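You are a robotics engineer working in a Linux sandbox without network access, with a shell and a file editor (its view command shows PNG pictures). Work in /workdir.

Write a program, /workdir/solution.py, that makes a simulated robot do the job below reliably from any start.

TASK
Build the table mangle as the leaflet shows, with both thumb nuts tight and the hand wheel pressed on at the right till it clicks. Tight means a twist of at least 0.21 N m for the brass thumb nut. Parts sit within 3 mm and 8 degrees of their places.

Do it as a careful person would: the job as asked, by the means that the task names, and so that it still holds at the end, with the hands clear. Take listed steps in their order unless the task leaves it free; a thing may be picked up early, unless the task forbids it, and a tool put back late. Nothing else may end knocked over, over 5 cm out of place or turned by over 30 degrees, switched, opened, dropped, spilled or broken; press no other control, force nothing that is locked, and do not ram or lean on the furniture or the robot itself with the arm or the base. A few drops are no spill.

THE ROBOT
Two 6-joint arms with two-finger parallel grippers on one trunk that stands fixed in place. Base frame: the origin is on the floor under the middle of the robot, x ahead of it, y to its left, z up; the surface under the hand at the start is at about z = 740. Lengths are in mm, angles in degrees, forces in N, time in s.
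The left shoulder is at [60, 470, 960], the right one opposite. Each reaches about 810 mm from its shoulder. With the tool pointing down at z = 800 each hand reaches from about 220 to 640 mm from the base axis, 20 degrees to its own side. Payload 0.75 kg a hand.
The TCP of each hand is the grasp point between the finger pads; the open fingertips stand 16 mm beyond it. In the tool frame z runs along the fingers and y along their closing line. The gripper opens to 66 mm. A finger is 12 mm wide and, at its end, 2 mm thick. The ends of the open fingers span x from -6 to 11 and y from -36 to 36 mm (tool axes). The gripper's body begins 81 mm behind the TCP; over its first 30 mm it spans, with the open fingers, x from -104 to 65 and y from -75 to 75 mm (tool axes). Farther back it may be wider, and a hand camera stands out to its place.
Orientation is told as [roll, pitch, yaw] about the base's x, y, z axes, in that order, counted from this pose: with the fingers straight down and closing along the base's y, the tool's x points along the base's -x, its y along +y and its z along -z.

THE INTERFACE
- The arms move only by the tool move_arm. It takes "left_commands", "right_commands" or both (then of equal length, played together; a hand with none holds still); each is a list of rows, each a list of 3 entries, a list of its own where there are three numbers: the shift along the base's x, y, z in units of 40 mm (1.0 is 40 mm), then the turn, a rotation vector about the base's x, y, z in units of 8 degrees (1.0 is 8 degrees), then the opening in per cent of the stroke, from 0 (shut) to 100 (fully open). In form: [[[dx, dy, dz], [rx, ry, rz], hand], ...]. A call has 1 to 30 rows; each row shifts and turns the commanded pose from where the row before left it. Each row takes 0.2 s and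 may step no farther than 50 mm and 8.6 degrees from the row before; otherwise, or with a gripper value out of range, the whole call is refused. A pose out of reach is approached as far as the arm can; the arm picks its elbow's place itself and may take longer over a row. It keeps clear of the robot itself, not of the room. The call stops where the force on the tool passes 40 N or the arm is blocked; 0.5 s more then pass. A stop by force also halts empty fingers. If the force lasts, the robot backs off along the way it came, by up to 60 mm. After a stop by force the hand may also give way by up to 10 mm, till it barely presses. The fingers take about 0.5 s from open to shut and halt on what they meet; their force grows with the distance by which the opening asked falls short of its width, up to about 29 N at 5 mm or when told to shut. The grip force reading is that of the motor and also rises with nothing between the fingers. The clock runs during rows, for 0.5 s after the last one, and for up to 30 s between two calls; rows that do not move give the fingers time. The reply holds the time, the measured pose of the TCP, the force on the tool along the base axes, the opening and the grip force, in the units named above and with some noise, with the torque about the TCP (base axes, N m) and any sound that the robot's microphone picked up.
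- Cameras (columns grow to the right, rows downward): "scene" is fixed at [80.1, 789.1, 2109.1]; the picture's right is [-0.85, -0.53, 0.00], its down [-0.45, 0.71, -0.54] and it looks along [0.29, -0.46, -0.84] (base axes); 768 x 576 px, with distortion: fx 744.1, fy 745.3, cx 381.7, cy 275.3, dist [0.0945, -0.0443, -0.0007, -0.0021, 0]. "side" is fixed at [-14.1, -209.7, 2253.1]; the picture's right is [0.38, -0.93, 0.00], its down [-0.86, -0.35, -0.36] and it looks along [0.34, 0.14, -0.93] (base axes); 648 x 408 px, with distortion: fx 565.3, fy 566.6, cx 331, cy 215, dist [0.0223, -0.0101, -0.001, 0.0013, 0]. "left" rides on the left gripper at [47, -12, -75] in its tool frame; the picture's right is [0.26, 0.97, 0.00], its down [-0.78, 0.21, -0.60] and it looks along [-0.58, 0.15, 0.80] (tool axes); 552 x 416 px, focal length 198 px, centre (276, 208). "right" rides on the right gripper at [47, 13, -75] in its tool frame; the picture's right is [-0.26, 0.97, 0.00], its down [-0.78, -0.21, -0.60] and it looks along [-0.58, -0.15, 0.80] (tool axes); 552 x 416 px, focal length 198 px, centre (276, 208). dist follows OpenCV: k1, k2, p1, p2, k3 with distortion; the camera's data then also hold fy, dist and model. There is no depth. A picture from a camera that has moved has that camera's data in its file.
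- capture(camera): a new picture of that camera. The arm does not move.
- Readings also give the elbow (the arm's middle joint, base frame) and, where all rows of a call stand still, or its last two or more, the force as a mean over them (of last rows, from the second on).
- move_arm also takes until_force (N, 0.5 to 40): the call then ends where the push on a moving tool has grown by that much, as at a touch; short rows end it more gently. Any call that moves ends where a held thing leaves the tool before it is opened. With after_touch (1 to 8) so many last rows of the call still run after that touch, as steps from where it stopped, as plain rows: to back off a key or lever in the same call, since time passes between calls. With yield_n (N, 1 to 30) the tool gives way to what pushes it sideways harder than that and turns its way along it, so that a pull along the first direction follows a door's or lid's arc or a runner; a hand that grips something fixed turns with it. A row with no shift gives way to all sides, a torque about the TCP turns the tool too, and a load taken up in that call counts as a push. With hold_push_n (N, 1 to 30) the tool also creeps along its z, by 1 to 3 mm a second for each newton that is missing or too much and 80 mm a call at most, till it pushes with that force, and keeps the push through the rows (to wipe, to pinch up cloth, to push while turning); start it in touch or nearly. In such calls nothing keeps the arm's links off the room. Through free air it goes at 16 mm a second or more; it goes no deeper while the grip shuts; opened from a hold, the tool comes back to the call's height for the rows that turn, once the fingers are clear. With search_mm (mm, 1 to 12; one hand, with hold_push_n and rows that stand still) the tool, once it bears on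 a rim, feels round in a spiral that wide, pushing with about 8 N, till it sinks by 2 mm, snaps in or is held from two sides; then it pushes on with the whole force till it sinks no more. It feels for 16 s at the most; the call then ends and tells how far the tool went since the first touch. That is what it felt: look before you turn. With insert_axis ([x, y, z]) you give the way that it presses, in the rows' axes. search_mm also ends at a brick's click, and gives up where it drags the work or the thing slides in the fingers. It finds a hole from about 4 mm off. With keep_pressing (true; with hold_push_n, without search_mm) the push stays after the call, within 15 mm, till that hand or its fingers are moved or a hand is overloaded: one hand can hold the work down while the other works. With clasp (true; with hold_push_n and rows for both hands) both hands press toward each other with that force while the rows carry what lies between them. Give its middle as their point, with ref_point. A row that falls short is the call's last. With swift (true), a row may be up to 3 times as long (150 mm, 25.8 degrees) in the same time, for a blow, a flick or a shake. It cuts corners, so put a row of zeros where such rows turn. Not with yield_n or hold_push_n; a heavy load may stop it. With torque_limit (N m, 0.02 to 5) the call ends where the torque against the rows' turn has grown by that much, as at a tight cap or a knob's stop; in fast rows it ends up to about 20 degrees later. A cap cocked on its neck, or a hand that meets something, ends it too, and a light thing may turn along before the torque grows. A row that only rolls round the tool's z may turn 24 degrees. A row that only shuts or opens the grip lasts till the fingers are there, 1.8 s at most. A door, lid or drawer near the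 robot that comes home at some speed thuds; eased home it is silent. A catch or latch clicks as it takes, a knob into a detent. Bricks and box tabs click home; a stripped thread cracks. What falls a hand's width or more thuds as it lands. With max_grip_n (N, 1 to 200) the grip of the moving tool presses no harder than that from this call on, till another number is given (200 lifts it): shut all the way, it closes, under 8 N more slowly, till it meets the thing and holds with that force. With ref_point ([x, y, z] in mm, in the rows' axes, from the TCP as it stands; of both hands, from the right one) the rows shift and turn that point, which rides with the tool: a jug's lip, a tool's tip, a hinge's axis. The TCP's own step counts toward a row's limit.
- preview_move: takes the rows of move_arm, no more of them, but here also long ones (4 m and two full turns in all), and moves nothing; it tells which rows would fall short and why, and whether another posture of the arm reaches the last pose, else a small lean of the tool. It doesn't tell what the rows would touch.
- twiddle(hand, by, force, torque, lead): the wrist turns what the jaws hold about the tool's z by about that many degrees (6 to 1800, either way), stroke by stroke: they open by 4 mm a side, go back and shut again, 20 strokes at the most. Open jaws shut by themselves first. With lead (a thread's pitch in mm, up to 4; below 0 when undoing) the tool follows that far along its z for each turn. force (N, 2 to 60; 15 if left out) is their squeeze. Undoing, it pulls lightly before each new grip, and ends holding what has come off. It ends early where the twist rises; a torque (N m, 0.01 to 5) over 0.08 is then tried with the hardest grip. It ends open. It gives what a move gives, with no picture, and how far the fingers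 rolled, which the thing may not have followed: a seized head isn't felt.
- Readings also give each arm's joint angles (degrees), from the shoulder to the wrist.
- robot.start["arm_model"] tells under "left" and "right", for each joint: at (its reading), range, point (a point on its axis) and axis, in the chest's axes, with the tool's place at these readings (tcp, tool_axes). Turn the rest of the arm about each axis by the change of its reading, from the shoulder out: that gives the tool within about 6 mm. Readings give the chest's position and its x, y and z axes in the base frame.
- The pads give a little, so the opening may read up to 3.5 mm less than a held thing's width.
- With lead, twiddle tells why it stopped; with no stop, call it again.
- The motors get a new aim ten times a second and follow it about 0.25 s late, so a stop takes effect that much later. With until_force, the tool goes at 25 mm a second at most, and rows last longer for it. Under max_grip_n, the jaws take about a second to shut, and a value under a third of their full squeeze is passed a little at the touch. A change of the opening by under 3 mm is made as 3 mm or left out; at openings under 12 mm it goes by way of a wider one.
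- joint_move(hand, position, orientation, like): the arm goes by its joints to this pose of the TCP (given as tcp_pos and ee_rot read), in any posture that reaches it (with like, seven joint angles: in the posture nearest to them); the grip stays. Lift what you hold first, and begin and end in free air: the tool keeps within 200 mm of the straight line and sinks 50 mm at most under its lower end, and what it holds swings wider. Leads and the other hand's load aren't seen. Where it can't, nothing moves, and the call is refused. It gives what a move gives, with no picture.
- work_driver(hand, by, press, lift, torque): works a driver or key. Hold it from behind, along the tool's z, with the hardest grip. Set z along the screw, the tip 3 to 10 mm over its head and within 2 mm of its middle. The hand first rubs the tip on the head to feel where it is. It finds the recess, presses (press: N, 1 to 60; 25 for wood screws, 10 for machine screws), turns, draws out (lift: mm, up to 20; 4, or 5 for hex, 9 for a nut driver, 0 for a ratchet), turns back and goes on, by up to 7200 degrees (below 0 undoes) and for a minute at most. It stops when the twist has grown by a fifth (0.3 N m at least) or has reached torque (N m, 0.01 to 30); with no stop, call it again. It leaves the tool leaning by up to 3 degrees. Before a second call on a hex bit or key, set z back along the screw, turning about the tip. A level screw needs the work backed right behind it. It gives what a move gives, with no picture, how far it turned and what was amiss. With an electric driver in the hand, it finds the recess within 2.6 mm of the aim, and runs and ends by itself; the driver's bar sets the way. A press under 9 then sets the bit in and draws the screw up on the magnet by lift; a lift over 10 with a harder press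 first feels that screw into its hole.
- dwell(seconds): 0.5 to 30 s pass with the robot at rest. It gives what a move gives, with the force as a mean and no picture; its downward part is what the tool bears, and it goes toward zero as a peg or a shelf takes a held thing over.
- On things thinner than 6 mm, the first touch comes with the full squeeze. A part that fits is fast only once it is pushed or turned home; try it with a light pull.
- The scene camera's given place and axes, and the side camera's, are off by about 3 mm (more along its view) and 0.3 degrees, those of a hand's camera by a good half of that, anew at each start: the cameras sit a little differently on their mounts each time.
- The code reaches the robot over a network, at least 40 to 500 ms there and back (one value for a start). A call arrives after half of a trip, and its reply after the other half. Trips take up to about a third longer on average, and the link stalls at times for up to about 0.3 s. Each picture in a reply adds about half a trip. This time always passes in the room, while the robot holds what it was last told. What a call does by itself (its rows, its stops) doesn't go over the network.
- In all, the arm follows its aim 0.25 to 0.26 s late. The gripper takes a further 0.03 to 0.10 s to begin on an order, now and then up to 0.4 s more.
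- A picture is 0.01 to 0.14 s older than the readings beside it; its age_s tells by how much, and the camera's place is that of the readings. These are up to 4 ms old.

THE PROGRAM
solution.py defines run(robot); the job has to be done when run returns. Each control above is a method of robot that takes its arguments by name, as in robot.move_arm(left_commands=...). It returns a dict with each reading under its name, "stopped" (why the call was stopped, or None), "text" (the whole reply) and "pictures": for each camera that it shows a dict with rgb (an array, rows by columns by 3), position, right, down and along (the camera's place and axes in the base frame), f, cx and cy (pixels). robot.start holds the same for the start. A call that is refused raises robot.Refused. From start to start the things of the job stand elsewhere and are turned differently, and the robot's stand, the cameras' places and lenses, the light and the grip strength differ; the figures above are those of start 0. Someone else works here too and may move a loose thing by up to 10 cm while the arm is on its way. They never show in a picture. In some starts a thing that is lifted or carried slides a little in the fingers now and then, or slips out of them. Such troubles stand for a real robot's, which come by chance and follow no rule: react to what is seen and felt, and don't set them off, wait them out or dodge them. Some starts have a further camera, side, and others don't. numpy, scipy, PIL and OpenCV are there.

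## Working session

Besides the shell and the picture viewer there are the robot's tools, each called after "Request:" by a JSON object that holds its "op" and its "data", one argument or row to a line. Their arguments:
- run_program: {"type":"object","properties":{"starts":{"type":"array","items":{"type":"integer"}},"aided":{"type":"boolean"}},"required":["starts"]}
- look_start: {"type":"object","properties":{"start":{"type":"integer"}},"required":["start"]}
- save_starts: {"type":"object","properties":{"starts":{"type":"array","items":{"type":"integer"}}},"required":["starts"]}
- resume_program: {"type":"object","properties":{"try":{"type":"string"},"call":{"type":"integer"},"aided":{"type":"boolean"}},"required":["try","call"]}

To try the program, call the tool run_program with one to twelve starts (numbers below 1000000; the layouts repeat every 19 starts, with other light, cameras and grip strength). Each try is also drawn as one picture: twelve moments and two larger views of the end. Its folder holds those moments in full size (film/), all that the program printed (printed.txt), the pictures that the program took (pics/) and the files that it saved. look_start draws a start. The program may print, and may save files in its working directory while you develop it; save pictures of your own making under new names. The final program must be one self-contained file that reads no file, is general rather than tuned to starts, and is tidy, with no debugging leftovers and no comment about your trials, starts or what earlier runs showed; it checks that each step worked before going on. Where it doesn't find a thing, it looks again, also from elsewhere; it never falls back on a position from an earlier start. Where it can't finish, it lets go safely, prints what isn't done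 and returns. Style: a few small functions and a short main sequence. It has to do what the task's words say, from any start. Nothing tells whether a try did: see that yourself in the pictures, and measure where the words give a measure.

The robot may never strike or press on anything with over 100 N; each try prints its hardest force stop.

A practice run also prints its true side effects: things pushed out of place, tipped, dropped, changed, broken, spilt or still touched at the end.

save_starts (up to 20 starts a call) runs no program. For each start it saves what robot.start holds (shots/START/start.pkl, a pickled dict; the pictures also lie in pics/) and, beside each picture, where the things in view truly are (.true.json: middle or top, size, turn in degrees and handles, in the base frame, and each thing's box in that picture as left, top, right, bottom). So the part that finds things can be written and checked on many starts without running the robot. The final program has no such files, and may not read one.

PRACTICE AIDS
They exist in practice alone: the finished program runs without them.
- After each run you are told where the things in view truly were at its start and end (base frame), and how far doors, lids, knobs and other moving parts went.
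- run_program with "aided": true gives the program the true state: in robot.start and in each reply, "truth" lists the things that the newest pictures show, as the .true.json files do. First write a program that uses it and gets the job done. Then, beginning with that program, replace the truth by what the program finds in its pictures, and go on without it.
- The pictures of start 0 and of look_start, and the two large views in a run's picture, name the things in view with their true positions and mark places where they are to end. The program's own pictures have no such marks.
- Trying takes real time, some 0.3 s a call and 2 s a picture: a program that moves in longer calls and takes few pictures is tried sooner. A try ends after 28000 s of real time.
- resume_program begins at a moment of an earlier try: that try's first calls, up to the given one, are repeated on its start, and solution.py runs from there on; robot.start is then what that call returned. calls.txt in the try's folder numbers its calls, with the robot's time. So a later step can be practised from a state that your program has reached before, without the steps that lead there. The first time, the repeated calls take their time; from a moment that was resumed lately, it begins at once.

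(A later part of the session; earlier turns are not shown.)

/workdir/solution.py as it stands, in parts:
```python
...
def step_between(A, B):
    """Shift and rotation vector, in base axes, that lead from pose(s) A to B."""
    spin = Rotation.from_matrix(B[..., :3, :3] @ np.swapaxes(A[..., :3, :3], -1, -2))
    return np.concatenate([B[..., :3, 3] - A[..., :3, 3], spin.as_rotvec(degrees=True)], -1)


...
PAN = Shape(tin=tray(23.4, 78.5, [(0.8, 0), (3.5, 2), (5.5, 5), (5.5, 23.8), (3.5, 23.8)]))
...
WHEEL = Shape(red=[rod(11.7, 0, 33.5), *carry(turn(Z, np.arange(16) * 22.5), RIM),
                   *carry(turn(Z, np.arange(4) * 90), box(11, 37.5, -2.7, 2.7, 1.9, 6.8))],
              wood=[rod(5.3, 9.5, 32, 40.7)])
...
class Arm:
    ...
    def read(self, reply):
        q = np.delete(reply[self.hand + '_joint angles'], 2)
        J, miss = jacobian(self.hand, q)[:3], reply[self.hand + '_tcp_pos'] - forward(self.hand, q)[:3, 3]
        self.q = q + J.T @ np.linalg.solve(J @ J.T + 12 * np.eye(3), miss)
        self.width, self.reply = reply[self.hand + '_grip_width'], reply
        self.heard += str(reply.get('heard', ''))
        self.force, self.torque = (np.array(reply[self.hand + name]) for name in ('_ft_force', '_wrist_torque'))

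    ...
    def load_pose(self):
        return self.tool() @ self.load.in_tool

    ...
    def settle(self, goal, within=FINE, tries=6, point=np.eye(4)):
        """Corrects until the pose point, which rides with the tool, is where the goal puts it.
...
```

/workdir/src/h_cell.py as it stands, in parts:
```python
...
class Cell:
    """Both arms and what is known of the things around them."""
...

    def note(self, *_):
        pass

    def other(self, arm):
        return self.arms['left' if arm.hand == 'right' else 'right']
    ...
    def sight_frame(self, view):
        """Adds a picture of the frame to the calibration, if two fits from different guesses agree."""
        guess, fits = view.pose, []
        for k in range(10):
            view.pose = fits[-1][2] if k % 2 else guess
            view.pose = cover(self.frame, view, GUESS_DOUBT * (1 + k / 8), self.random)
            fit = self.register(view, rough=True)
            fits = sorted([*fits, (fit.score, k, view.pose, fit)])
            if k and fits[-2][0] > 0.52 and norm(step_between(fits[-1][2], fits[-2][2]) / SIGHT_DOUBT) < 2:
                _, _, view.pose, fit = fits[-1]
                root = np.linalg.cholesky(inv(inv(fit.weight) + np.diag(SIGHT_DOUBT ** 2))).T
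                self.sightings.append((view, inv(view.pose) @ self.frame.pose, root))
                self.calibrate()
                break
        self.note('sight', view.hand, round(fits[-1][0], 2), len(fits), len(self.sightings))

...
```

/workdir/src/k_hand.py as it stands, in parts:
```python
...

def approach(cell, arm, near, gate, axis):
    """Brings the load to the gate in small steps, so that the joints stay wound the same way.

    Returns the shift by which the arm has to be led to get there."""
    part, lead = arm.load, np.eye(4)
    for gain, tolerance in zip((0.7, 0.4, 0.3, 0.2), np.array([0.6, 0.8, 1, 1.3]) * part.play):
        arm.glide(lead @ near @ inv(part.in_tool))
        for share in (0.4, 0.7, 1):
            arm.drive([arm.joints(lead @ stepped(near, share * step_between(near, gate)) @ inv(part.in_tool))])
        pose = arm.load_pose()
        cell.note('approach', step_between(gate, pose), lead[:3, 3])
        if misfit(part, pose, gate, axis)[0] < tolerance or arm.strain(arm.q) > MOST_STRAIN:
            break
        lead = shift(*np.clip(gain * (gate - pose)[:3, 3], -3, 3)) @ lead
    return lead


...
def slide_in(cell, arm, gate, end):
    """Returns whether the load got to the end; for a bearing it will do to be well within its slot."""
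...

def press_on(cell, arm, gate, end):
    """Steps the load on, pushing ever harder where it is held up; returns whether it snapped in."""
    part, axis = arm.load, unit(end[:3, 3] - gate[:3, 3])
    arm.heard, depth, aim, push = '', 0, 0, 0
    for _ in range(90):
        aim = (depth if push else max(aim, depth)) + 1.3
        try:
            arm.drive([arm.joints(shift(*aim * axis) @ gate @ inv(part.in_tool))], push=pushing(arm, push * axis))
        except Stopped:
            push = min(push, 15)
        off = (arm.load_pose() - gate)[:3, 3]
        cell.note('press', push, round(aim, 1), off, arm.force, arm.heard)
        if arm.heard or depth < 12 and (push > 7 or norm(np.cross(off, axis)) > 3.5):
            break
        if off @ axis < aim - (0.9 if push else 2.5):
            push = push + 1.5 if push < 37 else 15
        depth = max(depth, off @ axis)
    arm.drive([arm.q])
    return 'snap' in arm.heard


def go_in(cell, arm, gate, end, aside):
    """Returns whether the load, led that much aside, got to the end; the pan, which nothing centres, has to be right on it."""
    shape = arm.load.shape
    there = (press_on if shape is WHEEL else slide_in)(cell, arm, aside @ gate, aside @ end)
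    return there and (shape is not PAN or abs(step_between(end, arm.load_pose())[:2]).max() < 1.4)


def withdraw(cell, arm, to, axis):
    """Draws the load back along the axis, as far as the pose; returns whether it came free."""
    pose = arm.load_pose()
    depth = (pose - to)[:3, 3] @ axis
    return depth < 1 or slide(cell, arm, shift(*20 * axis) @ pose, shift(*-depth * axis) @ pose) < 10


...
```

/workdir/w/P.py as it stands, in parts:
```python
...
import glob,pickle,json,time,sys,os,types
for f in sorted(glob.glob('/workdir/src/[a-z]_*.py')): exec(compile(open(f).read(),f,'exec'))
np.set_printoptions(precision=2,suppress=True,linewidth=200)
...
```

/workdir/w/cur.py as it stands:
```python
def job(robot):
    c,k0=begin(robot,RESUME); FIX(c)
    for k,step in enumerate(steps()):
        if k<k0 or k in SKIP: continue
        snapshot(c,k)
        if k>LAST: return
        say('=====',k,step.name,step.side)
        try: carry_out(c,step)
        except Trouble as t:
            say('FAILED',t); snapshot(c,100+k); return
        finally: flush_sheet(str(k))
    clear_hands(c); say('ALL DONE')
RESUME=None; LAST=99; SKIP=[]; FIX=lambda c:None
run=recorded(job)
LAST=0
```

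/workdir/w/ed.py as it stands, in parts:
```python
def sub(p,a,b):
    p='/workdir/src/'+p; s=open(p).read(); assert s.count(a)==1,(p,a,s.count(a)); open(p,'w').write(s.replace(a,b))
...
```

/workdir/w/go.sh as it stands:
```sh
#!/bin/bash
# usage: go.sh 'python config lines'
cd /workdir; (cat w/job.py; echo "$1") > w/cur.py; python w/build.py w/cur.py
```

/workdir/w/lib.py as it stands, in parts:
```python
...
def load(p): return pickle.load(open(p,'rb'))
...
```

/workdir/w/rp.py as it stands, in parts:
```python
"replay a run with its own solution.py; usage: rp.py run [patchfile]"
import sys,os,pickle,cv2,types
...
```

```bash
cd /workdir && cat src/j_find.py src/l_fasten.py src/l_rest.py src/m_job.py
```

```text
# ---------------------------------------------------------------- finding the parts

ROUGHLY_LYING, LYING = np.array([5, 5, 1.5, 0.4, 0.4, 8]), np.array([2.5, 2.5, 1.5, 0.4, 0.4, 4])


def fit_lying(part, pose, views, others, doubt):
    """Fits a part that lies on the table, also turned in the ways that look much alike."""
    body = Body(part.shape, pose)
    fit = best_fit(body, views, others, doubt, shift(*body.middle()))
    if len(part.look_alikes) > 1:
        bodies = [Body(part.shape, fit.pose @ T) for T in part.look_alikes]
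        body = max(bodies, key=lambda body: sum(evidence(body, view, others) for view in views))
        fit = Fit(body, views, others, ROUGHLY_LYING, shift(*body.middle()), (3, 3, 2, 2))
    return fit


def depths(points, bodies):
    """How deep each point lies within the bodies."""
    return -np.min([body.shape.gap(carry(inv(body.pose), points), 0) for body in bodies], axis=0)


def overlaps(body, others):
    """Whether the body takes up the place of others; a large one may lie partly on top of them."""
    deep, twins = depths(carry(body.pose, body.shape.skin(5)), others), [o for o in others if o.shape is body.shape]
    return (((deep > 0).mean() > 0.25 if body.shape.radius > 40 else deep.max() > 3)
            or any(norm(twin.middle() - body.middle()) < 18 for twin in twins))


def views_of(body, views, others):
    """The views that show most of the body."""
    return [view for view in views if view.shows(carry(body.pose, body.shape.skin(10)), others).mean() > 0.6]


def search(cell, part, views, rest, places):
    """Fits of the part, lying so, at those of the places where the views show its colour best; with merits, best first."""
    others, fits = cell.things() + [Body(LEAFLET_ZONE, cell.frame.pose)], []
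    found = [(colour, pose, view) for view in views for colour, pose in spot(view, part.shape, rest, places, others)]
    found.sort(key=lambda item: -item[0])
    yaws = (0, 90, 180, 270) if rest[2, 2] < 0.99 else (0, 90) if part.shape in (BEARING, BLOCK) else (0,)
    for colour, pose, view in found[:6]:
        if colour > found[0][0] - 0.25 and all(norm(pose[:3, 3] - fit.pose[:3, 3]) > 6 for _, fit in fits):
            near = [view] + [other for other in views_of(Body(part.shape, pose), views, others) if other is not view]
            for yaw in yaws:
                fit = fit_lying(part, pose @ inv(rest) @ turn(Z, yaw) @ rest, near, cell.things(), ROUGHLY_LYING)
                fits.append(((fit.score + 0.3 * colour) / part.clearness, fit))
    taken = cell.things() + [Body(OFF_TABLE, cell.table.pose)]
    fits = sorted([(merit, fit) for merit, fit in fits if not overlaps(fit.body, taken)], key=lambda pair: -pair[0])
    cell.note('search', part, fits)
    return fits


def search_beside(cell, roller, views):
    """Fits of a roller on either side of the other one, with merits; their rest holds them side by side."""
    others = cell.things()
    bodies = [Body(roller.shape, other.pose @ shift(x)) for other in others if other.shape in ROLLERS for x in (-84.4, 84.4)]
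    fits = [fit_lying(roller, body.pose, views_of(body, views, others), others, ROUGHLY_LYING) for body in bodies]
    cell.note('beside', [round(fit.score, 2) for fit in fits])
    return [(fit.score + 0.25, fit) for fit in fits]


def table_places(cell, part):
    step = max(3, part.shape.radius / 14)
    x, y = np.meshgrid(np.arange(-254, 310, step), np.arange(-640, 640, step))
    return np.dstack([x, y, 0 * x]) + cell.table.pose[:3, 3]


def landing_places(cell, part):
    """Places on the table, and on the flat things that lie on it."""
    places = table_places(cell, part)
    covered = depths(places.reshape(-1, 3) + [0, 0, 6], cell.things()).reshape(places.shape[:2]) > 0
    return places + np.multiply.outer(covered, [0, 0, 11])


def arm_for(cell, y):
    """The arm that is nearer to y, with the other one out of its way."""
    arm = cell.arms['left' if y > 30 else 'right']
    cell.park(cell.other(arm))
    return arm


def rest_under(a, b):
    """The pose of the rest that holds both rollers."""
    axis, middle = a.pose[:3, 1], (a.pose + b.pose)[:3, 3] / 2
    return shift(*middle) @ inv(a.rests[0]) @ turn(Z, np.degrees(np.arctan2(-axis[0], axis[1])))


def find_parts(cell):
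    """Takes stock of the table; looks again from elsewhere for what is missing."""
    views, rollers = [], [part for part in cell.parts if part.shape in ROLLERS]
    for tour in ((-250, -50, 150, 400), (480, 280, 0, -170), (-320, -100, 100, 340)):
        views += [cell.overview(arm_for(cell, y), y) for y in tour]
        for part in [part for part in cell.parts if part.pose is None]:
            fits = search(cell, part, views, part.rests[0], table_places(cell, part))
            fits += search_beside(cell, part, views) if part in rollers else []
            merit, fit = max(fits, key=lambda pair: pair[0], default=(0, None))
            if merit > 0.68:
                part.pose = shift(z=(cell.table.pose @ part.rests[0] - fit.pose)[2, 3]) @ fit.pose
            if all(roller.pose is not None for roller in rollers):
                cell.rest.pose = cell.rest_home = rest_under(*rollers)
        if all(part.pose is not None for part in cell.parts):
            cell.unseen = [Body(LEAFLET_ZONE, cell.frame.pose)]
            return
    raise Trouble('not found: ' + ', '.join(part.name for part in cell.parts if part.pose is None))


def fit_propped(cell, body, views):
    """Fits a part that lies about where the body does, but may be raised and tilted by things under it."""
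    size = np.ptp(body.shape.corners, axis=0)
    doubt = np.r_[7, 7, 7, np.degrees(np.arctan2(15, np.sqrt(size @ size - size ** 2)))]
    for scale, lift in ((1, 5), (0.6, 0), (0.3, 0)):
        body = Body(body.shape, shift(z=lift) @ body.pose)
        fit = best_fit(body, views, cell.things(), scale * doubt, body.pose @ shift(*body.shape.corners.mean(0)), (5, 3, 2, 2))
        body = fit.body
    return fit


def inspect(cell, part, guess):
    """Looks from near by at where the guess lies; returns the best fit of the part there, lying in any way, if there is one."""
    arm, points = arm_for(cell, guess.middle()[1]), carry(guess.pose, part.shape.skin(10))
    views = [cell.go_look(arm, points, part.shape.radius + np.array([110, 190]), steepest=a, flattest=b)
             for a, b in ((85, 55), (45, 25))]

    def merit(fit):
        return sum(evidence(fit.body, view, cell.things()) for view in views) + 0.04 * fit.expected * (fit.pose[2, 2] > 0.9)

    places = landing_places(cell, part)
    places = places[None, norm((places - guess.middle())[..., :2], axis=2) < 15 + part.shape.radius]
    found = [[fit for _, fit in search(cell, part, views, rest, places)] for rest in part.rests]
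    if not (flat := [max(fits, key=merit) for fits in found if fits]):
        return []
    best, propped = max(flat, key=merit), max((fit_propped(cell, fit.body, views) for fit in flat), key=merit)
    cell.note('flat', part, views[1], best)
    cell.note('propped', part, views[1], propped)
    cell.note('merits', [round(merit(f)) for f in flat], round(merit(propped)), best.expected, best.body.middle(), propped.body.middle())
    lead = 0.08 if (propped.body.middle() - best.body.middle())[2] > 3.5 else 0.15
    if merit(propped) > merit(best) + lead * best.expected and not overlaps(propped.body, cell.things()):
        best = propped
    best.pose[2, 3] += max(cell.table.pose[2, 3] - carry(best.pose, part.shape.points)[:, 2].min(), 0)
    return [best] if best.expected > 100 else []


def find_again(cell, part):
    """Looks for a part that has gone, first around where it was last seen; a doubtful find counts once nothing better turns up."""
    views, tried, finds = [], [], []
    for offset in (0, -90, 90, -200, 200, -400, 400, 40, -40):
        y = int(np.clip(part.last_seen[1] + offset, -330, 480))
        views.append(cell.overview(arm_for(cell, y), y))
        rests, places = part.rests[:1 if len(views) < 2 else None], landing_places(cell, part)
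        found = [pair for rest in rests for pair in search(cell, part, views[-2:], rest, places)]
        tried = [(place, count) for place, count in tried if count > len(views) - 5]
        enough = max(0.68 - 0.025 * len(views), 0.5) * part.clearness
        for merit, fit in sorted(found, key=lambda pair: -pair[0]):
            if (merit > max(0.7 - 0.07 * len(views), 0.45) and all(find.score < enough for find in finds)
                    and all(norm(fit.body.middle() - place) > 20 for place, _ in tried)):
                tried.append((fit.body.middle(), len(views)))
                with contextlib.suppress(NoWay):
                    finds += inspect(cell, part, fit.body)
        if any(find.score >= enough for find in finds):
            part.pose = max(finds, key=lambda find: find.score).pose
            return
    raise Trouble(f'the {part.name} was not found')
# ---------------------------------------------------------------- screwing

PITCH, THREAD_LENGTH, STROKE_STEP, NUT_WIDTH = 1.0, 6.0, 4, 27
TIGHT = 0.27  # N m; the task's twist, with a margin for the reading


def longest_run(flags, most):
    """Indices of the longest run of true flags; of its middle, if it is longer than most."""
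    runs = [list(run) for flag, run in itertools.groupby(range(len(flags)), flags.__getitem__) if flag]
    run = max(runs, key=len, default=[])
    return run[max(0, (len(run) - most) // 2):][:most]


def plan_stroke(cell, nut, seat):
    """The arm, its bend and the tool poses of the longest clockwise stroke about the stud."""
    strokes, around = [], seat @ turn(Z, -np.arange(0, 480, STROKE_STEP)) @ shift(z=13)
    nut.pose = seat
    for arm, bend, roll, tilt in itertools.product(cell.arms.values(), (1, -1), (0, 180), range(0, 90, 4)):
        tools = around @ turn(Y, 180 - tilt) @ turn(Z, roll) @ shift(-PAD, 0, -10)
        q, clear = arm.joints(tools, bend), arm.joints(shift(z=THREAD_LENGTH) @ tools @ shift(z=-BACK_OFF), bend)
        good = ((leeway(q) > 2) & (leeway(clear) > 0) & (q[:, 2] > 27) & (q[:, 1] < 65)
                & (abs(np.gradient(q, axis=0)).max(1) < 15) & (abs(clear - q).max(1) < 45))
        if good.any():
            good[good] = cell.room(arm, q[good], NUT_WIDTH + WIDE, 4, with_other=False) > 2
            run = longest_run(good, 30)
            strokes.append((len(run) - tilt / 30, arm, bend, tools[run]))
    merit, *stroke = max(strokes, key=lambda stroke: stroke[0], default=[0])
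    if merit < 6:
        raise Trouble(f'no arm can turn the {nut.name}')
    return stroke


def twist(arm, seat):
    """The torque on the hand about the stud, the friction of the joints included."""
    return arm.torque[2] + np.cross((arm.tool() - seat)[:3, 3], arm.force)[2] / 1000


def bears_twist(cell, arm, seat, path, friction):
    """Twists the nut ever harder; returns whether it comes to resist with the torque asked."""
    arm.set_fingers(0)
    for q in path[2:14:2]:
        arm.drive([q])
        cell.note('twist', round(twist(arm, seat) - friction, 2), round(friction, 2), arm.torque[2], arm.force, arm.width)
        if twist(arm, seat) - friction > TIGHT:
            return True
    return False


def screw_down(cell, nut, seat):
    """Turns the nut stroke by stroke; returns whether it has come down and has twice proved tight."""
    arm, bend, tools = plan_stroke(cell, nut, seat)
    cell.note('stroke', arm.hand, bend, len(tools), np.degrees(np.arccos(-tools[0, 2, 2])))
    cell.park(cell.other(arm))
    arm.set_fingers(NUT_WIDTH + WIDE, max_grip_n=nut.squeeze)

    def stroke():
        return shift(z=max(THREAD_LENGTH - PITCH * nut.turns_done, 0)) @ tools

    cell.travel(arm, arm.joints(stroke()[0] @ shift(z=-BACK_OFF), bend))
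    arm.glide(stroke()[0])
    resists, proofs, frictions, met = False, 0, [0.1], True
    while proofs < 2 and met and nut.turns_done < 10:
        path = arm.joints(stroke())
        miss = arm.settle(stroke()[0], np.array([3, 3, 3.5, 4, 4, 4]), 3)
        try:
            if resists:
                resists = bears_twist(cell, arm, seat, path, np.median(frictions))
                proofs = (proofs + 1) * resists
            else:
                arm.drive(path[1:], fingers=0, torque_limit=TIGHT)
                resists = twist(arm, seat) > np.median(frictions) + TIGHT / 2
                frictions += [] if resists else [twist(arm, seat)]
        except Stopped:
            resists = True
        reached, met = norm(path - arm.q, axis=1).argmin(), arm.width > NUT_WIDTH - 7
        nut.turns_done += max(reached, 3) * STROKE_STEP / 360
        cell.note('turn', round(nut.turns_done, 2), reached, miss[:3], round(twist(arm, seat), 2), arm.torque[2], arm.force, arm.width)
        arm.drive(path[reached::-1], fingers=NUT_WIDTH + WIDE)
    arm.glide(stroke()[0] @ shift(z=-BACK_OFF))
    if proofs == 2:
        return is_seated(cell, arm, nut, seat)
    nut.turns_done, nut.seated = 0, is_seated(cell, arm, nut, seat @ shift(z=THREAD_LENGTH / 2))
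    if not nut.seated:
        nut.lose()
    return False


def fasten(cell, nut, ways, seat):
    """Sets the nut on its stud and screws it down; after any trouble, it goes on from where the nut is."""
    for _ in range(4):
        if not nut.seated:
            mount(cell, nut, ways, seat)
        try:
            if screw_down(cell, nut, seat @ shift(z=-THREAD_LENGTH)):
                return
        except Trouble as trouble:
            print(trouble)
    raise Trouble(f'the {nut.name} did not come tight')
# ---------------------------------------------------------------- bringing the rollers within reach


def set_aside(cell, part, keep_free):
    """Lays the part down near where it lies, clear of the bodies."""
    steps = grid(240, 20)
    places = pose_of(steps) @ part.pose
    order = np.argsort(norm(steps, axis=1))
    places = places[order[is_vacant(cell, part, places[order], keep_free)]][:12]
    if not len(places):
        raise Trouble(f'there is no room to set the {part.name} aside')
    lay(cell, part, fetch(cell, part, lifts(places, part.turns[:1])))


def slide_rest(cell, riders, step):
    """Slides the rest over the table by the step, holding the nearest roller down in it."""
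    handle = min(riders[1:], key=lambda roller: roller.middle()[0])
    ways = [(0, [pose_of(step) @ handle.pose @ T, handle.pose @ T]) for T in handle.turns]
    moves = Moves('slide', cell, handle, handle.all_grips(), ways, WIDE)
    found = cheapest(np.zeros(2 * len(handle.grips)), [(moves, moves.hold, moves.hold)], 20)[1]
    if not found:
        raise Trouble('no arm can slide the roller rest')
    arm = found[0].arm
    cell.note('move', found[0])
    cell.park(cell.other(arm))
    grasp(cell, handle, found[0])
    arm.load, start = None, arm.tool()
    try:
        arm.glide(pose_of(step) @ start, 4, push=np.array([0, 0, -8]))
        cell.note('slid', step_between(start, arm.tool()), step, arm.force)
    finally:
        for body in riders:
            body.pose = shift(*step_between(start, arm.tool())[:2]) @ body.pose
        arm.drive([arm.q], fingers=handle.held_width + WIDE)
        arm.glide(arm.tool() @ shift(z=-BACK_OFF))


def bring_near(cell, roller):
    """Gets the rest to where an arm can lift the roller off it, as near to its first place as may be."""
    riders = [cell.rest] + [part for part in cell.things() if part.shape in ROLLERS and not cell.holder(part)
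                            and norm(part.middle() - cell.rest.middle()) < 70]
    steps = grid(150, 5)
    reach = np.min([norm((roller.middle() - shoulder(hand))[:2] + steps[:, :2], axis=1) for hand in SIDE], axis=0)
    astray, still = norm((cell.rest.pose - cell.rest_home)[:3, 3] + steps[:, :3], axis=1), ~steps.any(1)
    costs = np.where(reach < roller.lifting_reach + 5 * still, astray - 36 * still, np.inf)
    if roller not in riders or still[costs.argmin()]:
        return

    def brushes(thing, steps):
        return np.min([gaps(body.shape, pose_of(steps * share) @ body.pose, [thing], 8)
                       for body in riders for share in (0.25, 0.5, 0.75, 1)], axis=0) < 7

    loose = [part for part in cell.things(*riders) if part in cell.parts and not part.seated]
    for thing in cell.things(*riders):
        costs[brushes(thing, steps)] += 15 if thing in loose else np.inf
    if costs.min() == np.inf:
        raise Trouble('there is no room to slide the roller rest')
    step = steps[costs.argmin()]
    cell.note('rest step', step, [part.name for part in loose if brushes(part, step[None])])
    for part in loose:
        if brushes(part, step[None]):
            set_aside(cell, part, [Body(body.shape, pose_of(step) @ body.pose) for body in riders])
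    slide_rest(cell, riders, step)
# ---------------------------------------------------------------- the job

Step = collections.namedtuple('Step', 'name side ways seat')


def steps():
    """The leaflet's steps, with ways and seats in the frame's axes."""
    sides, wheel = (-1, 1), shift(0, -123.5, 69.4) @ turn(X, 90)
    return [Step('drip pan', 0, pan_ways(), shift(z=10.5)),
            *[Step('bearing', s, slide_ways(s, 49.5, (0, 20, 40, 55, 65, 75, 90)), shift(0, 95 * s, 49.5)) for s in sides],
            Step('grey roller', 0, roller_ways(69.5, 86), shift(z=69.5)),
            Step('cream roller', 0, roller_ways(109.7, 182), shift(z=109.7)),
            *[Step('pressure block', s, slide_ways(s, 122, (0, 10, 20)), shift(0, 95 * s, 122)) for s in sides],
            *[Step('buffer', s, buffer_ways(shift(0, 95 * s, 122)), shift(0, 95 * s, 141.5)) for s in sides],
            Step('top bar', 0, bar_ways(), shift(z=166.3)),
            *[Step('thumb nut', s, nut_ways(s), shift(-19.5 * s, 95 * s, 181.3)) for s in sides],
            Step('feed board', 0, board_ways(), shift(-52, 0, 68)),
            Step('hand wheel', 0, wheel_ways(wheel), wheel)]


def pick_part(cell, step):
    """The loose part for the step; of two, the one that lies more to the step's side."""
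    loose = [part for part in cell.parts if part.name == step.name and not part.seated]
    return max(loose, key=lambda part: -np.inf if part.pose is None else step.side * part.pose[1, 3])


def carry_out(cell, step):
    part, seat = pick_part(cell, step), cell.frame.pose @ step.seat
    ways = [(cost, cell.frame.pose @ np.array(way)) for cost, way in step.ways]
    (fasten if part.shape is NUT else mount)(cell, part, ways, seat)


def clear_hands(cell):
    """Lays down what a hand still holds and takes both arms away from the table."""
    try:
        put_down(cell)
        for arm in cell.arms.values():
            cell.park(arm)
    except Trouble as trouble:
        print(trouble)


def run(robot):
    cell, to_do = Cell(robot), steps()
    try:
        cell.find_frame()
        find_parts(cell)
        while to_do:
            carry_out(cell, to_do[0])
            to_do.pop(0)
    except Trouble as trouble:
        print(f'{trouble}; not done:', ', '.join(step.name for step in to_do))
    clear_hands(cell)
```

```bash
cd /workdir && cp -r src w/src_062b && grep -l Traceback runs/05[0-9]*/printed.txt runs/06*/printed.txt; python - <<'E'
import re,glob
exec(open('/workdir/w/ed.py').read())
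sub('h_cell.py',"""    def note(self, *_):
        pass

""","")
for f in glob.glob('/workdir/src/*.py'):
    s=open(f).read(); t=s.replace('cell.note(','NOTE(').replace('self.note(','NOTE(')
    for name in ('approach','nudge','slide','withdraw','bears_twist'):
        t=re.sub(r'\b%s\(cell, '%name,name+'(',t)
    if t!=s: open(f,'w').write(t)
sub('k_hand.py',"def press_on(cell, arm,","def press_on(arm,")
sub('k_hand.py',"""    shape = arm.load.shape
    there = (press_on if shape is WHEEL else slide_in)(cell, arm, aside @ gate, aside @ end)
    return there and (shape is not PAN or abs(step_between(end, arm.load_pose())[:2]).max() < 1.4)
""","""    if arm.load.shape is WHEEL:
        return press_on(arm, aside @ gate, aside @ end)
    there = slide_in(cell, arm, aside @ gate, aside @ end)
    return there and (arm.load.shape is not PAN or abs(step_between(end, arm.load_pose())[:2]).max() < 1.4)
""")
sub('l_fasten.py',"miss = arm.settle(","arm.settle(")
sub('l_fasten.py',"reached, miss[:3], round","reached, round")
E
cat >> w/hooks.py <<'E'
_init=Cell.__init__
def init2(cell,robot): globals()['CELL']=cell; _init(cell,robot)
Cell.__init__=init2
def NOTE(*a): CELL.note(*a)
E
cat > w/build.py <<'E'
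import glob,sys,re,ast
mode=sys.argv[1] if len(sys.argv)>1 else 'dev'
text='\n\n'.join(open(f).read().rstrip('\n')+'\n' for f in sorted(glob.glob('/workdir/src/[a-z]_*.py')))
if mode!='final':
    text+='\n\n'+open('/workdir/w/hooks.py').read()
    if mode!='dev': text+='\n\n'+open(mode).read()
else:
    text=re.sub(r"NOTE\('frame', cell.frame, view, (.*)\)\n",r"\1\n",text)
    text=re.sub(r"NOTE\('settle', (.*)\)\n",r"\1\n",text)
    text=re.sub(r"(?m)^ *NOTE\(.*\)\n","",text)
    assert 'NOTE' not in text and 'note' not in text
out=sys.argv[2] if len(sys.argv)>2 else '/workdir/solution.py'
open(out,'w').write(text); compile(text,'solution.py','exec'); print(len(text.splitlines()),'lines')
E
cat > w/lint.py <<'E'
import ast,sys,builtins,re
src=open(sys.argv[1]).read(); tree=ast.parse(src)
loads=[n.id for n in ast.walk(tree) if isinstance(n,ast.Name) and isinstance(n.ctx,ast.Load)]
attrs=[n.attr for n in ast.walk(tree) if isinstance(n,ast.Attribute) and isinstance(n.ctx,ast.Load)]
for f in ast.walk(tree):
    if isinstance(f,ast.FunctionDef):
        L={n.id for n in ast.walk(f) if isinstance(n,ast.Name) and isinstance(n.ctx,ast.Load)}
        S={n.id for n in ast.walk(f) if isinstance(n,ast.Name) and isinstance(n.ctx,ast.Store)}|{a.arg for a in f.args.args}
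        u=S-L-{'_','self'}
        if u: print('unused in',f.name,u)
        if f.name not in loads and f.name not in attrs and not f.name.startswith('__') and f.name!='run': print('never called',f.name)
for n in tree.body:
    names=[]
    if isinstance(n,ast.Assign): names=[m.id for t in n.targets for m in ast.walk(t) if isinstance(m,ast.Name)]
    if isinstance(n,(ast.Import,ast.ImportFrom)): names=[(a.asname or a.name) for a in n.names]
    if isinstance(n,ast.ClassDef): names=[n.name]
    for m in names:
        if m not in loads: print('unused global',m)
for n in ast.walk(tree):
    if isinstance(n,ast.Attribute) and isinstance(n.ctx,ast.Store) and n.attr not in attrs: print('attr never read',n.attr)
stores={n.id for n in ast.walk(tree) if isinstance(n,ast.Name) and isinstance(n.ctx,ast.Store)}|{a.arg for a in ast.walk(tree) if isinstance(a,ast.arg)}|{n.name for n in ast.walk(tree) if isinstance(n,(ast.FunctionDef,ast.ClassDef,ast.ExceptHandler))}|{(a.asname or a.name) for a in ast.walk(tree) if isinstance(a,ast.alias)}
print('undefined',{l for l in loads if l not in stores and not hasattr(builtins,l)})
import symtable
top=symtable.symtable(src,'s','exec'); G={s.get_name() for s in top.get_symbols() if s.is_assigned() or s.is_imported()}
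def walk(t):
    for s in t.get_symbols():
        if s.is_global() and s.get_name() not in G and not hasattr(builtins,s.get_name()): print('not global',t.get_name(),s.get_name())
    for c in t.get_children(): walk(c)
walk(top)
print('longest line',max(map(len,src.splitlines())),sum(len(l)>125 for l in src.splitlines()))
E
python w/build.py final /tmp/final.py && python w/lint.py /tmp/final.py
```

```text
runs/051_start62/printed.txt
runs/053_start72/printed.txt
runs/054_start77/printed.txt
runs/054_start88/printed.txt
runs/057_start83/printed.txt
runs/058_start83/printed.txt
runs/059_start83/printed.txt
runs/062_start115/printed.txt
2134 lines
undefined set()
longest line 134 20
```

```bash
cd /workdir && for f in 051_start62 053_start72 054_start77 054_start88 057_start83 058_start83 059_start83 062_start115; do echo $f; grep -A40 Traceback runs/$f/printed.txt | grep -v '^ *$' | grep -B2 -E '^[A-Za-z_.]*(Error|Trouble|NoWay|Stopped)' | cut -c1-200; done; cat src/a_geo.py | head -40; cat src/g_parts.py
```

```text
051_start62
    tile(ims,'side.jpg',4); raise KeyError
                            ^^^^^^^^^^^^^^
KeyError
053_start72
    way_costs, self.ways = (np.array(column) for column in zip(*ways))
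    ^^^^^^^^^^^^^^^^^^^^
ValueError: not enough values to unpack (expected 2, got 0)
054_start77
054_start88
057_start83
    del SHEET[:-9]; flush_sheet('x'); raise KeyError
                                      ^^^^^^^^^^^^^^
KeyError
058_start83
    pickle.dump(out,open('aside.pkl','wb')); del SHEET[:-8]; flush_sheet('x'); raise KeyError
                                                                               ^^^^^^^^^^^^^^
KeyError
059_start83
    pickle.dump(out,open('aside.pkl','wb')); del SHEET[:-8]; flush_sheet('x'); raise KeyError
                                                                               ^^^^^^^^^^^^^^
KeyError
062_start115
"""Builds the table mangle with two arms, guided by the hand cameras.

Lengths are in mm and angles in degrees; a pose is a 4 x 4 matrix in the base frame.
"""
import collections
import contextlib
import itertools

import cv2
import numpy as np
from numpy.linalg import inv, norm
from scipy.optimize import least_squares
from scipy.spatial import ConvexHull
from scipy.spatial.transform import Rotation


class Trouble(Exception):
    """A step did not work out."""


class NoWay(Trouble):
    """No plan was found."""


# ---------------------------------------------------------------- poses

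X, Y, Z = 0, 1, 2


def turn(axis, degrees):
    """Rotation(s) about a coordinate axis."""
    a = np.radians(degrees)
    i, j = (axis + 1) % 3, (axis + 2) % 3
    T = np.tile(np.eye(4), np.shape(a) + (1, 1))
    T[..., i, i] = T[..., j, j] = np.cos(a)
    T[..., j, i], T[..., i, j] = np.sin(a), -np.sin(a)
    return T


def shift(x=0, y=0, z=0):
# ---------------------------------------------------------------- how parts are held and where they go

PAD = 3  # the middle of the pads, along the tool's x


class Part(Body):
    """A loose part.

    Its turns are the rotations that leave it the same, its look-alikes those that nearly do. Its play is how far
    it may be off as it enters its seat, its clearness how well its edges show, its squeeze the grip it bears."""

    def __init__(self, name, shape, turns, *grips, weight=0, play=1.2, clearness=1, squeeze=200, look_alikes=(0,)):
        super().__init__(shape)
        self.name, self.turns, self.look_alikes = name, np.array(turns), turn(Z, look_alikes)
        self.weight, self.play, self.clearness, self.squeeze = weight, play, clearness, squeeze
        self.lifting_reach = 730 - 27 * weight
        self.rests = [shift(z=28), shift(z=20)] if shape in ROLLERS else resting_poses(shape)
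        self.in_tool, self.tracing, self.held_width = None, None, 0
        self.seated, self.last_seen, self.turns_done = False, None, 0
        poses, widths, costs = map(np.array, zip(*itertools.chain(*grips)))
        free = hand_gap('left', poses, np.minimum(widths + 10, STROKE), [Body(shape, np.eye(4))], 5) > 2
        self.grips, self.widths, self.costs = poses[free], widths[free], costs[free]

    def lose(self):
        self.last_seen, self.pose = self.middle(), None

    def all_grips(self):
        """Pose, width and cost of each grip, and the room that the hand needs with it."""
        return self.grips, self.widths, self.costs, np.full(len(self.grips), 1.5)


def resting_poses(shape):
    """The different poses in which the shape can lie on a table, the upright one first."""
    centre = np.average([hull.points.mean(0) for hull in shape.hulls], 0, [hull.volume for hull in shape.hulls])
    planes = ConvexHull(np.vstack([hull.points for hull in shape.hulls])).equations
    downs, heights, rests = planes[:, :3], -planes @ np.r_[centre, 1], {}
    stable = ((downs @ downs.T) * heights[:, None] < heights + 0.01).all(1) & (heights < 30)
    for i in sorted(np.flatnonzero(stable), key=lambda i: downs[i] @ [-0.01, 0, 1]):
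        if all(abs(heights[i] - height) > 0.02 for height in rests):
            tipped = Rotation.align_vectors([0, 0, -1], downs[i])[0].as_rotvec(degrees=True)
            rests[heights[i]] = pose_of(np.r_[0, 0, heights[i], tipped]) @ shift(*-centre)
    return list(rests.values())


def pinches(axis, width, spots, depths=((5, 0), (10, 0.5)), spins=(0,)):
    """Tool pose, width and cost of each way to pinch along the axis, at each spot (x, y, z, cost)."""
    facing = (turn(Z, -90), np.eye(4), turn(X, 90))[axis]
    return [(turn(Z, spin) @ shift(x, y, z) @ facing @ turn(Y, lean) @ turn(Z, roll) @ shift(-PAD, 0, -depth),
             width, cost + extra)
            for (x, y, z, cost), (depth, extra), spin in itertools.product(spots, depths, spins)
            for lean in np.arange(0, 360, 6) for roll in (0, 180)]


def along_y(x, z, places, cost=0):
    """Spots along a long part; they cost more away from its middle."""
    return [(x, y, z, cost + (y / 35) ** 2) for y in places]


def hand_gap(hand, tools, widths, bodies, far):
    """Least distance of the hand from the bodies, at each tool pose and opening."""
    return np.min([gaps(shape, poses, bodies, spacing, far) for shape, poses, spacing in hand_pieces(hand, tools, widths)], axis=0)


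def make_parts():
    half, upright, lying = turn(Z, [0, 180]), turn(Z, np.arange(0, 360, 10)), turn(Y, np.arange(0, 360, 8))
    middle, pan, board = (-30, -15, 0, 15, 30), (-55, -35, -15, 0, 15, 35, 55), (-45, -25, 0, 25, 45)
    crosswise = pinches(X, 35.7, along_y(0, 12.5, (-10.5, 10.5), 3), ((5, 0),))
    pairs = [part for _ in range(2) for part in (
        Part('bearing', BEARING, half, pinches(Y, 25, [(0, 0, 10, 0), (-9, 0, 13, 0.4), (-12, 0, 19, 0.9)]), crosswise, play=2.5),
        Part('pressure block', BLOCK, half, pinches(Y, 25, [(0, 0, 12.5, 0), (-9, 0, 12.5, 0.5)]), crosswise, play=2.5),
        Part('buffer', BUFFER, [*upright, *(upright @ shift(z=24.4) @ turn(Y, 180))],
             pinches(Y, 21.6, [(0, 0, 14, 0), (0, 0, 19, 0.6)], spins=(0, 5)),
             pinches(Z, 24.4, [(0, 0, 12.2, 4)], ((11, 0),)), play=1.5, squeeze=10),
        Part('thumb nut', NUT, upright, pinches(Y, 27, [(0, 0, 12, 0)]), pinches(Y, 27, [(0, 0, 7.5, 4)], ((13, 0),)),
             pinches(Z, 17.1, [(0, 0, 8.5, 4)], ((9, 0),))))]
    return [Part('grey roller', GREY_ROLLER, lying, pinches(X, 40, along_y(0, 0, middle)), weight=3.5, play=3, look_alikes=(0, 180)),
            Part('cream roller', CREAM_ROLLER, [*lying, *(half[1] @ lying)], pinches(X, 40, along_y(0, 0, middle)), weight=4, play=3),
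            Part('top bar', BAR, half, pinches(X, 16, along_y(0, 18, middle)), pinches(Z, 7.7, along_y(-18, 3.8, middle, 0.5)),
                 weight=1.5),
            Part('hand wheel', WHEEL, half[:1], pinches(Y, 23.4, [(0, 0, 13, 0), (0, 0, 14.5, 0.5)], ((14, 0),), range(0, 360, 90)),
                 weight=0.7, look_alikes=range(0, 360, 10)),
            Part('drip pan', PAN, half, pinches(X, 2, along_y(-27.9, 16, pan), ((9, 0),)),
                 pinches(X, 57.8, along_y(0, 15, pan, 0.5)), play=2, clearness=0.75),
            Part('feed board', BOARD, half, pinches(X, 41.6, along_y(0, 8, board), ((11, 0),)),
                 pinches(Z, 11.5, along_y(-8, 5.8, board)), weight=0.7, play=1.5),
            *pairs]


def way_down(seat, gate, above, short=0):
    """Poses of a part that is lowered to its seat: clear of it, about to enter, and where it is let go."""
    return [shift(z=height) @ seat for height in (above, gate, short)]


def pan_ways():
    """From the front, led by its round corners; with its far side raised, the hand needs less reach."""
    tipped = [(a / 12, shift(-28.3, 0, 12) @ turn(Y, -a) @ shift(29)) for a in (0, 8, 16, 24)]
    return [(cost, [shift(-100, 0, 28) @ T, shift(z=12) @ T, shift(z=2) @ T]) for cost, T in tipped]


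def slide_ways(side, floor, shorts):
    """Down between the posts; where the arm cannot follow all the way, the part slides the rest."""
    return [(short / 12 + (short > 80), way_down(shift(0, 95 * side, floor), 168.8 - floor, 186 - floor, short)) for short in shorts]


def buffer_ways(block):
    return [(short / 4, way_down(block @ shift(z=19.5), 27.3, 45, short)) for short in (0, 4, 8, 12)]


def roller_ways(height, gate):
    return [(abs(roll) / 30, [shift(z=218) @ turn(Y, roll), shift(z=gate) @ turn(Y, roll * (gate > 150)), shift(z=height)])
            for roll in (0, -20, 20)]


def bar_ways():
    return [(abs(a) / 6, way_down(shift(z=166.3 + 0.5 * abs(a)) @ turn(Y, a), 27, 42)) for a in (0, -5, 5, -10, 10)]


def nut_ways(side):
    return [(0, way_down(shift(-19.5 * side, 95 * side, 181.3), 12.5, 32))]


def board_ways():
    tipped = [(a / 6 + short / 8, shift(-52, 0, 67.6 + 0.2 * a) @ turn(Y, a), short) for a in (0, 4, 8) for short in (0, 4, 8)]
    return [(cost, [shift(-20, 0, 38) @ T, shift(z=19) @ T, shift(z=short) @ T]) for cost, T, short in tipped]


def wheel_ways(seat):
    return [(0, [seat @ shift(z=out) @ turn(Z, spin) for out in (42, 21, 0)]) for spin in range(0, 360, 10)]
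```

```bash
cd /workdir && grep -n "zip(\*ways)" -B6 -A3 src/i_plan.py; grep -n "def free_places" -A22 src/i_plan.py; for f in 054_start77 054_start88 062_start115; do grep -A60 Traceback runs/$f/printed.txt | grep -v '^ *$' | tail -3 | cut -c1-200; done; w/go.sh ""
```

```text
22-    A cost is a hope until its move has been checked. A hold is the number of an arm and a grip."""
23-
24-    def __init__(self, kind, cell, part, grips, ways, spare):
25-        self.kind, self.arms, self.spare, self.part = kind, list(cell.arms.values()), spare, part
26-        self.grips, self.widths, grip_costs, self.least_gaps = grips
27-        self.obstacles = cell.things(part) + [cell.table, PLATFORM] + cell.unseen
28:        way_costs, self.ways = (np.array(column) for column in zip(*ways))
29-        ends = self.ways[:, -1] @ self.grips[:, None]
30-        grip, way = np.nonzero(lowest(PALM['left'], ends) > cell.table.pose[2, 3])
31-        hopes = np.array([[reach_cost(arm.joints(ends[grip, way], bend)[:, None]) for bend in (1, -1)] for arm in self.arms])
145:def free_places(cell, part, any_side=False):
146-    """Where the part may lie on the table, upright or on any side, near the front edge; between the arms if there is room."""
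147-    rests = part.rests[1:] if part.shape in ROLLERS else part.rests if any_side else part.rests[:1]
148-    poses = [turn(Z, yaw) @ rest for rest in rests
149-             for yaw in range(0, 360 if rest[2, 2] < 0.99 else 1 if part.shape in (NUT, BUFFER) else 180, 20)]
150-    for xs, ys in ((range(-245, -190, 25), range(-220, 200, 30)), (range(-245, -50, 35), range(-450, 450, 45))):
151-        places = np.array([cell.table.pose @ shift(x, y) @ pose for x, y, pose in itertools.product(xs, ys, poses)])
152-        if len(places := places[is_vacant(cell, part, places)]) > 2:
153-            return cell.random.permutation(places)[:min(10 + 6 * len(poses), 60 * len(rests))]
154-    raise NoWay(f'there is no room to lay the {part.name} down')
155-
156-
157-def route(cell, part, ways):
158-    """The moves that bring the part to the end of one of the ways: directly, or changing grip on the way."""
159-    ways, holder = [(cost, np.array(way) @ T) for cost, way in ways for T in part.turns], cell.holder(part)
160-    grips = part.all_grips()
161-    start, first, found = np.zeros(2 * len(part.grips)), [], (np.inf, None)
162-    if holder:
163-        held, number = [np.array([x]) for x in (inv(part.in_tool), part.held_width, 0, 0.3)], int(holder.hand == 'right')
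164-        put = Moves('put', cell, part, held, ways, NARROW)
165-        found = cheapest(np.where(np.arange(2) == number, 0, np.inf), [(put, put.hold, put.hold)], 20)
166-        if found[0] < 6:
167-            return found[1]
    raise Trouble('not found: ' + ', '.join(part.name for part in cell.parts if part.pose is None))
<run_path>.Trouble: not found: cream roller
cpu 69 calls 111
    raise Trouble('not found: ' + ', '.join(part.name for part in cell.parts if part.pose is None))
<run_path>.Trouble: not found: cream roller
cpu 71 calls 124
    raise Stopped(f'the {self.hand} arm was {reply["stopped"]}')
<run_path>.Stopped: the right arm was stopped (right hand): the arm was blocked; the commanded pose is now the measured one
cpu 22 calls 68
2263 lines
```

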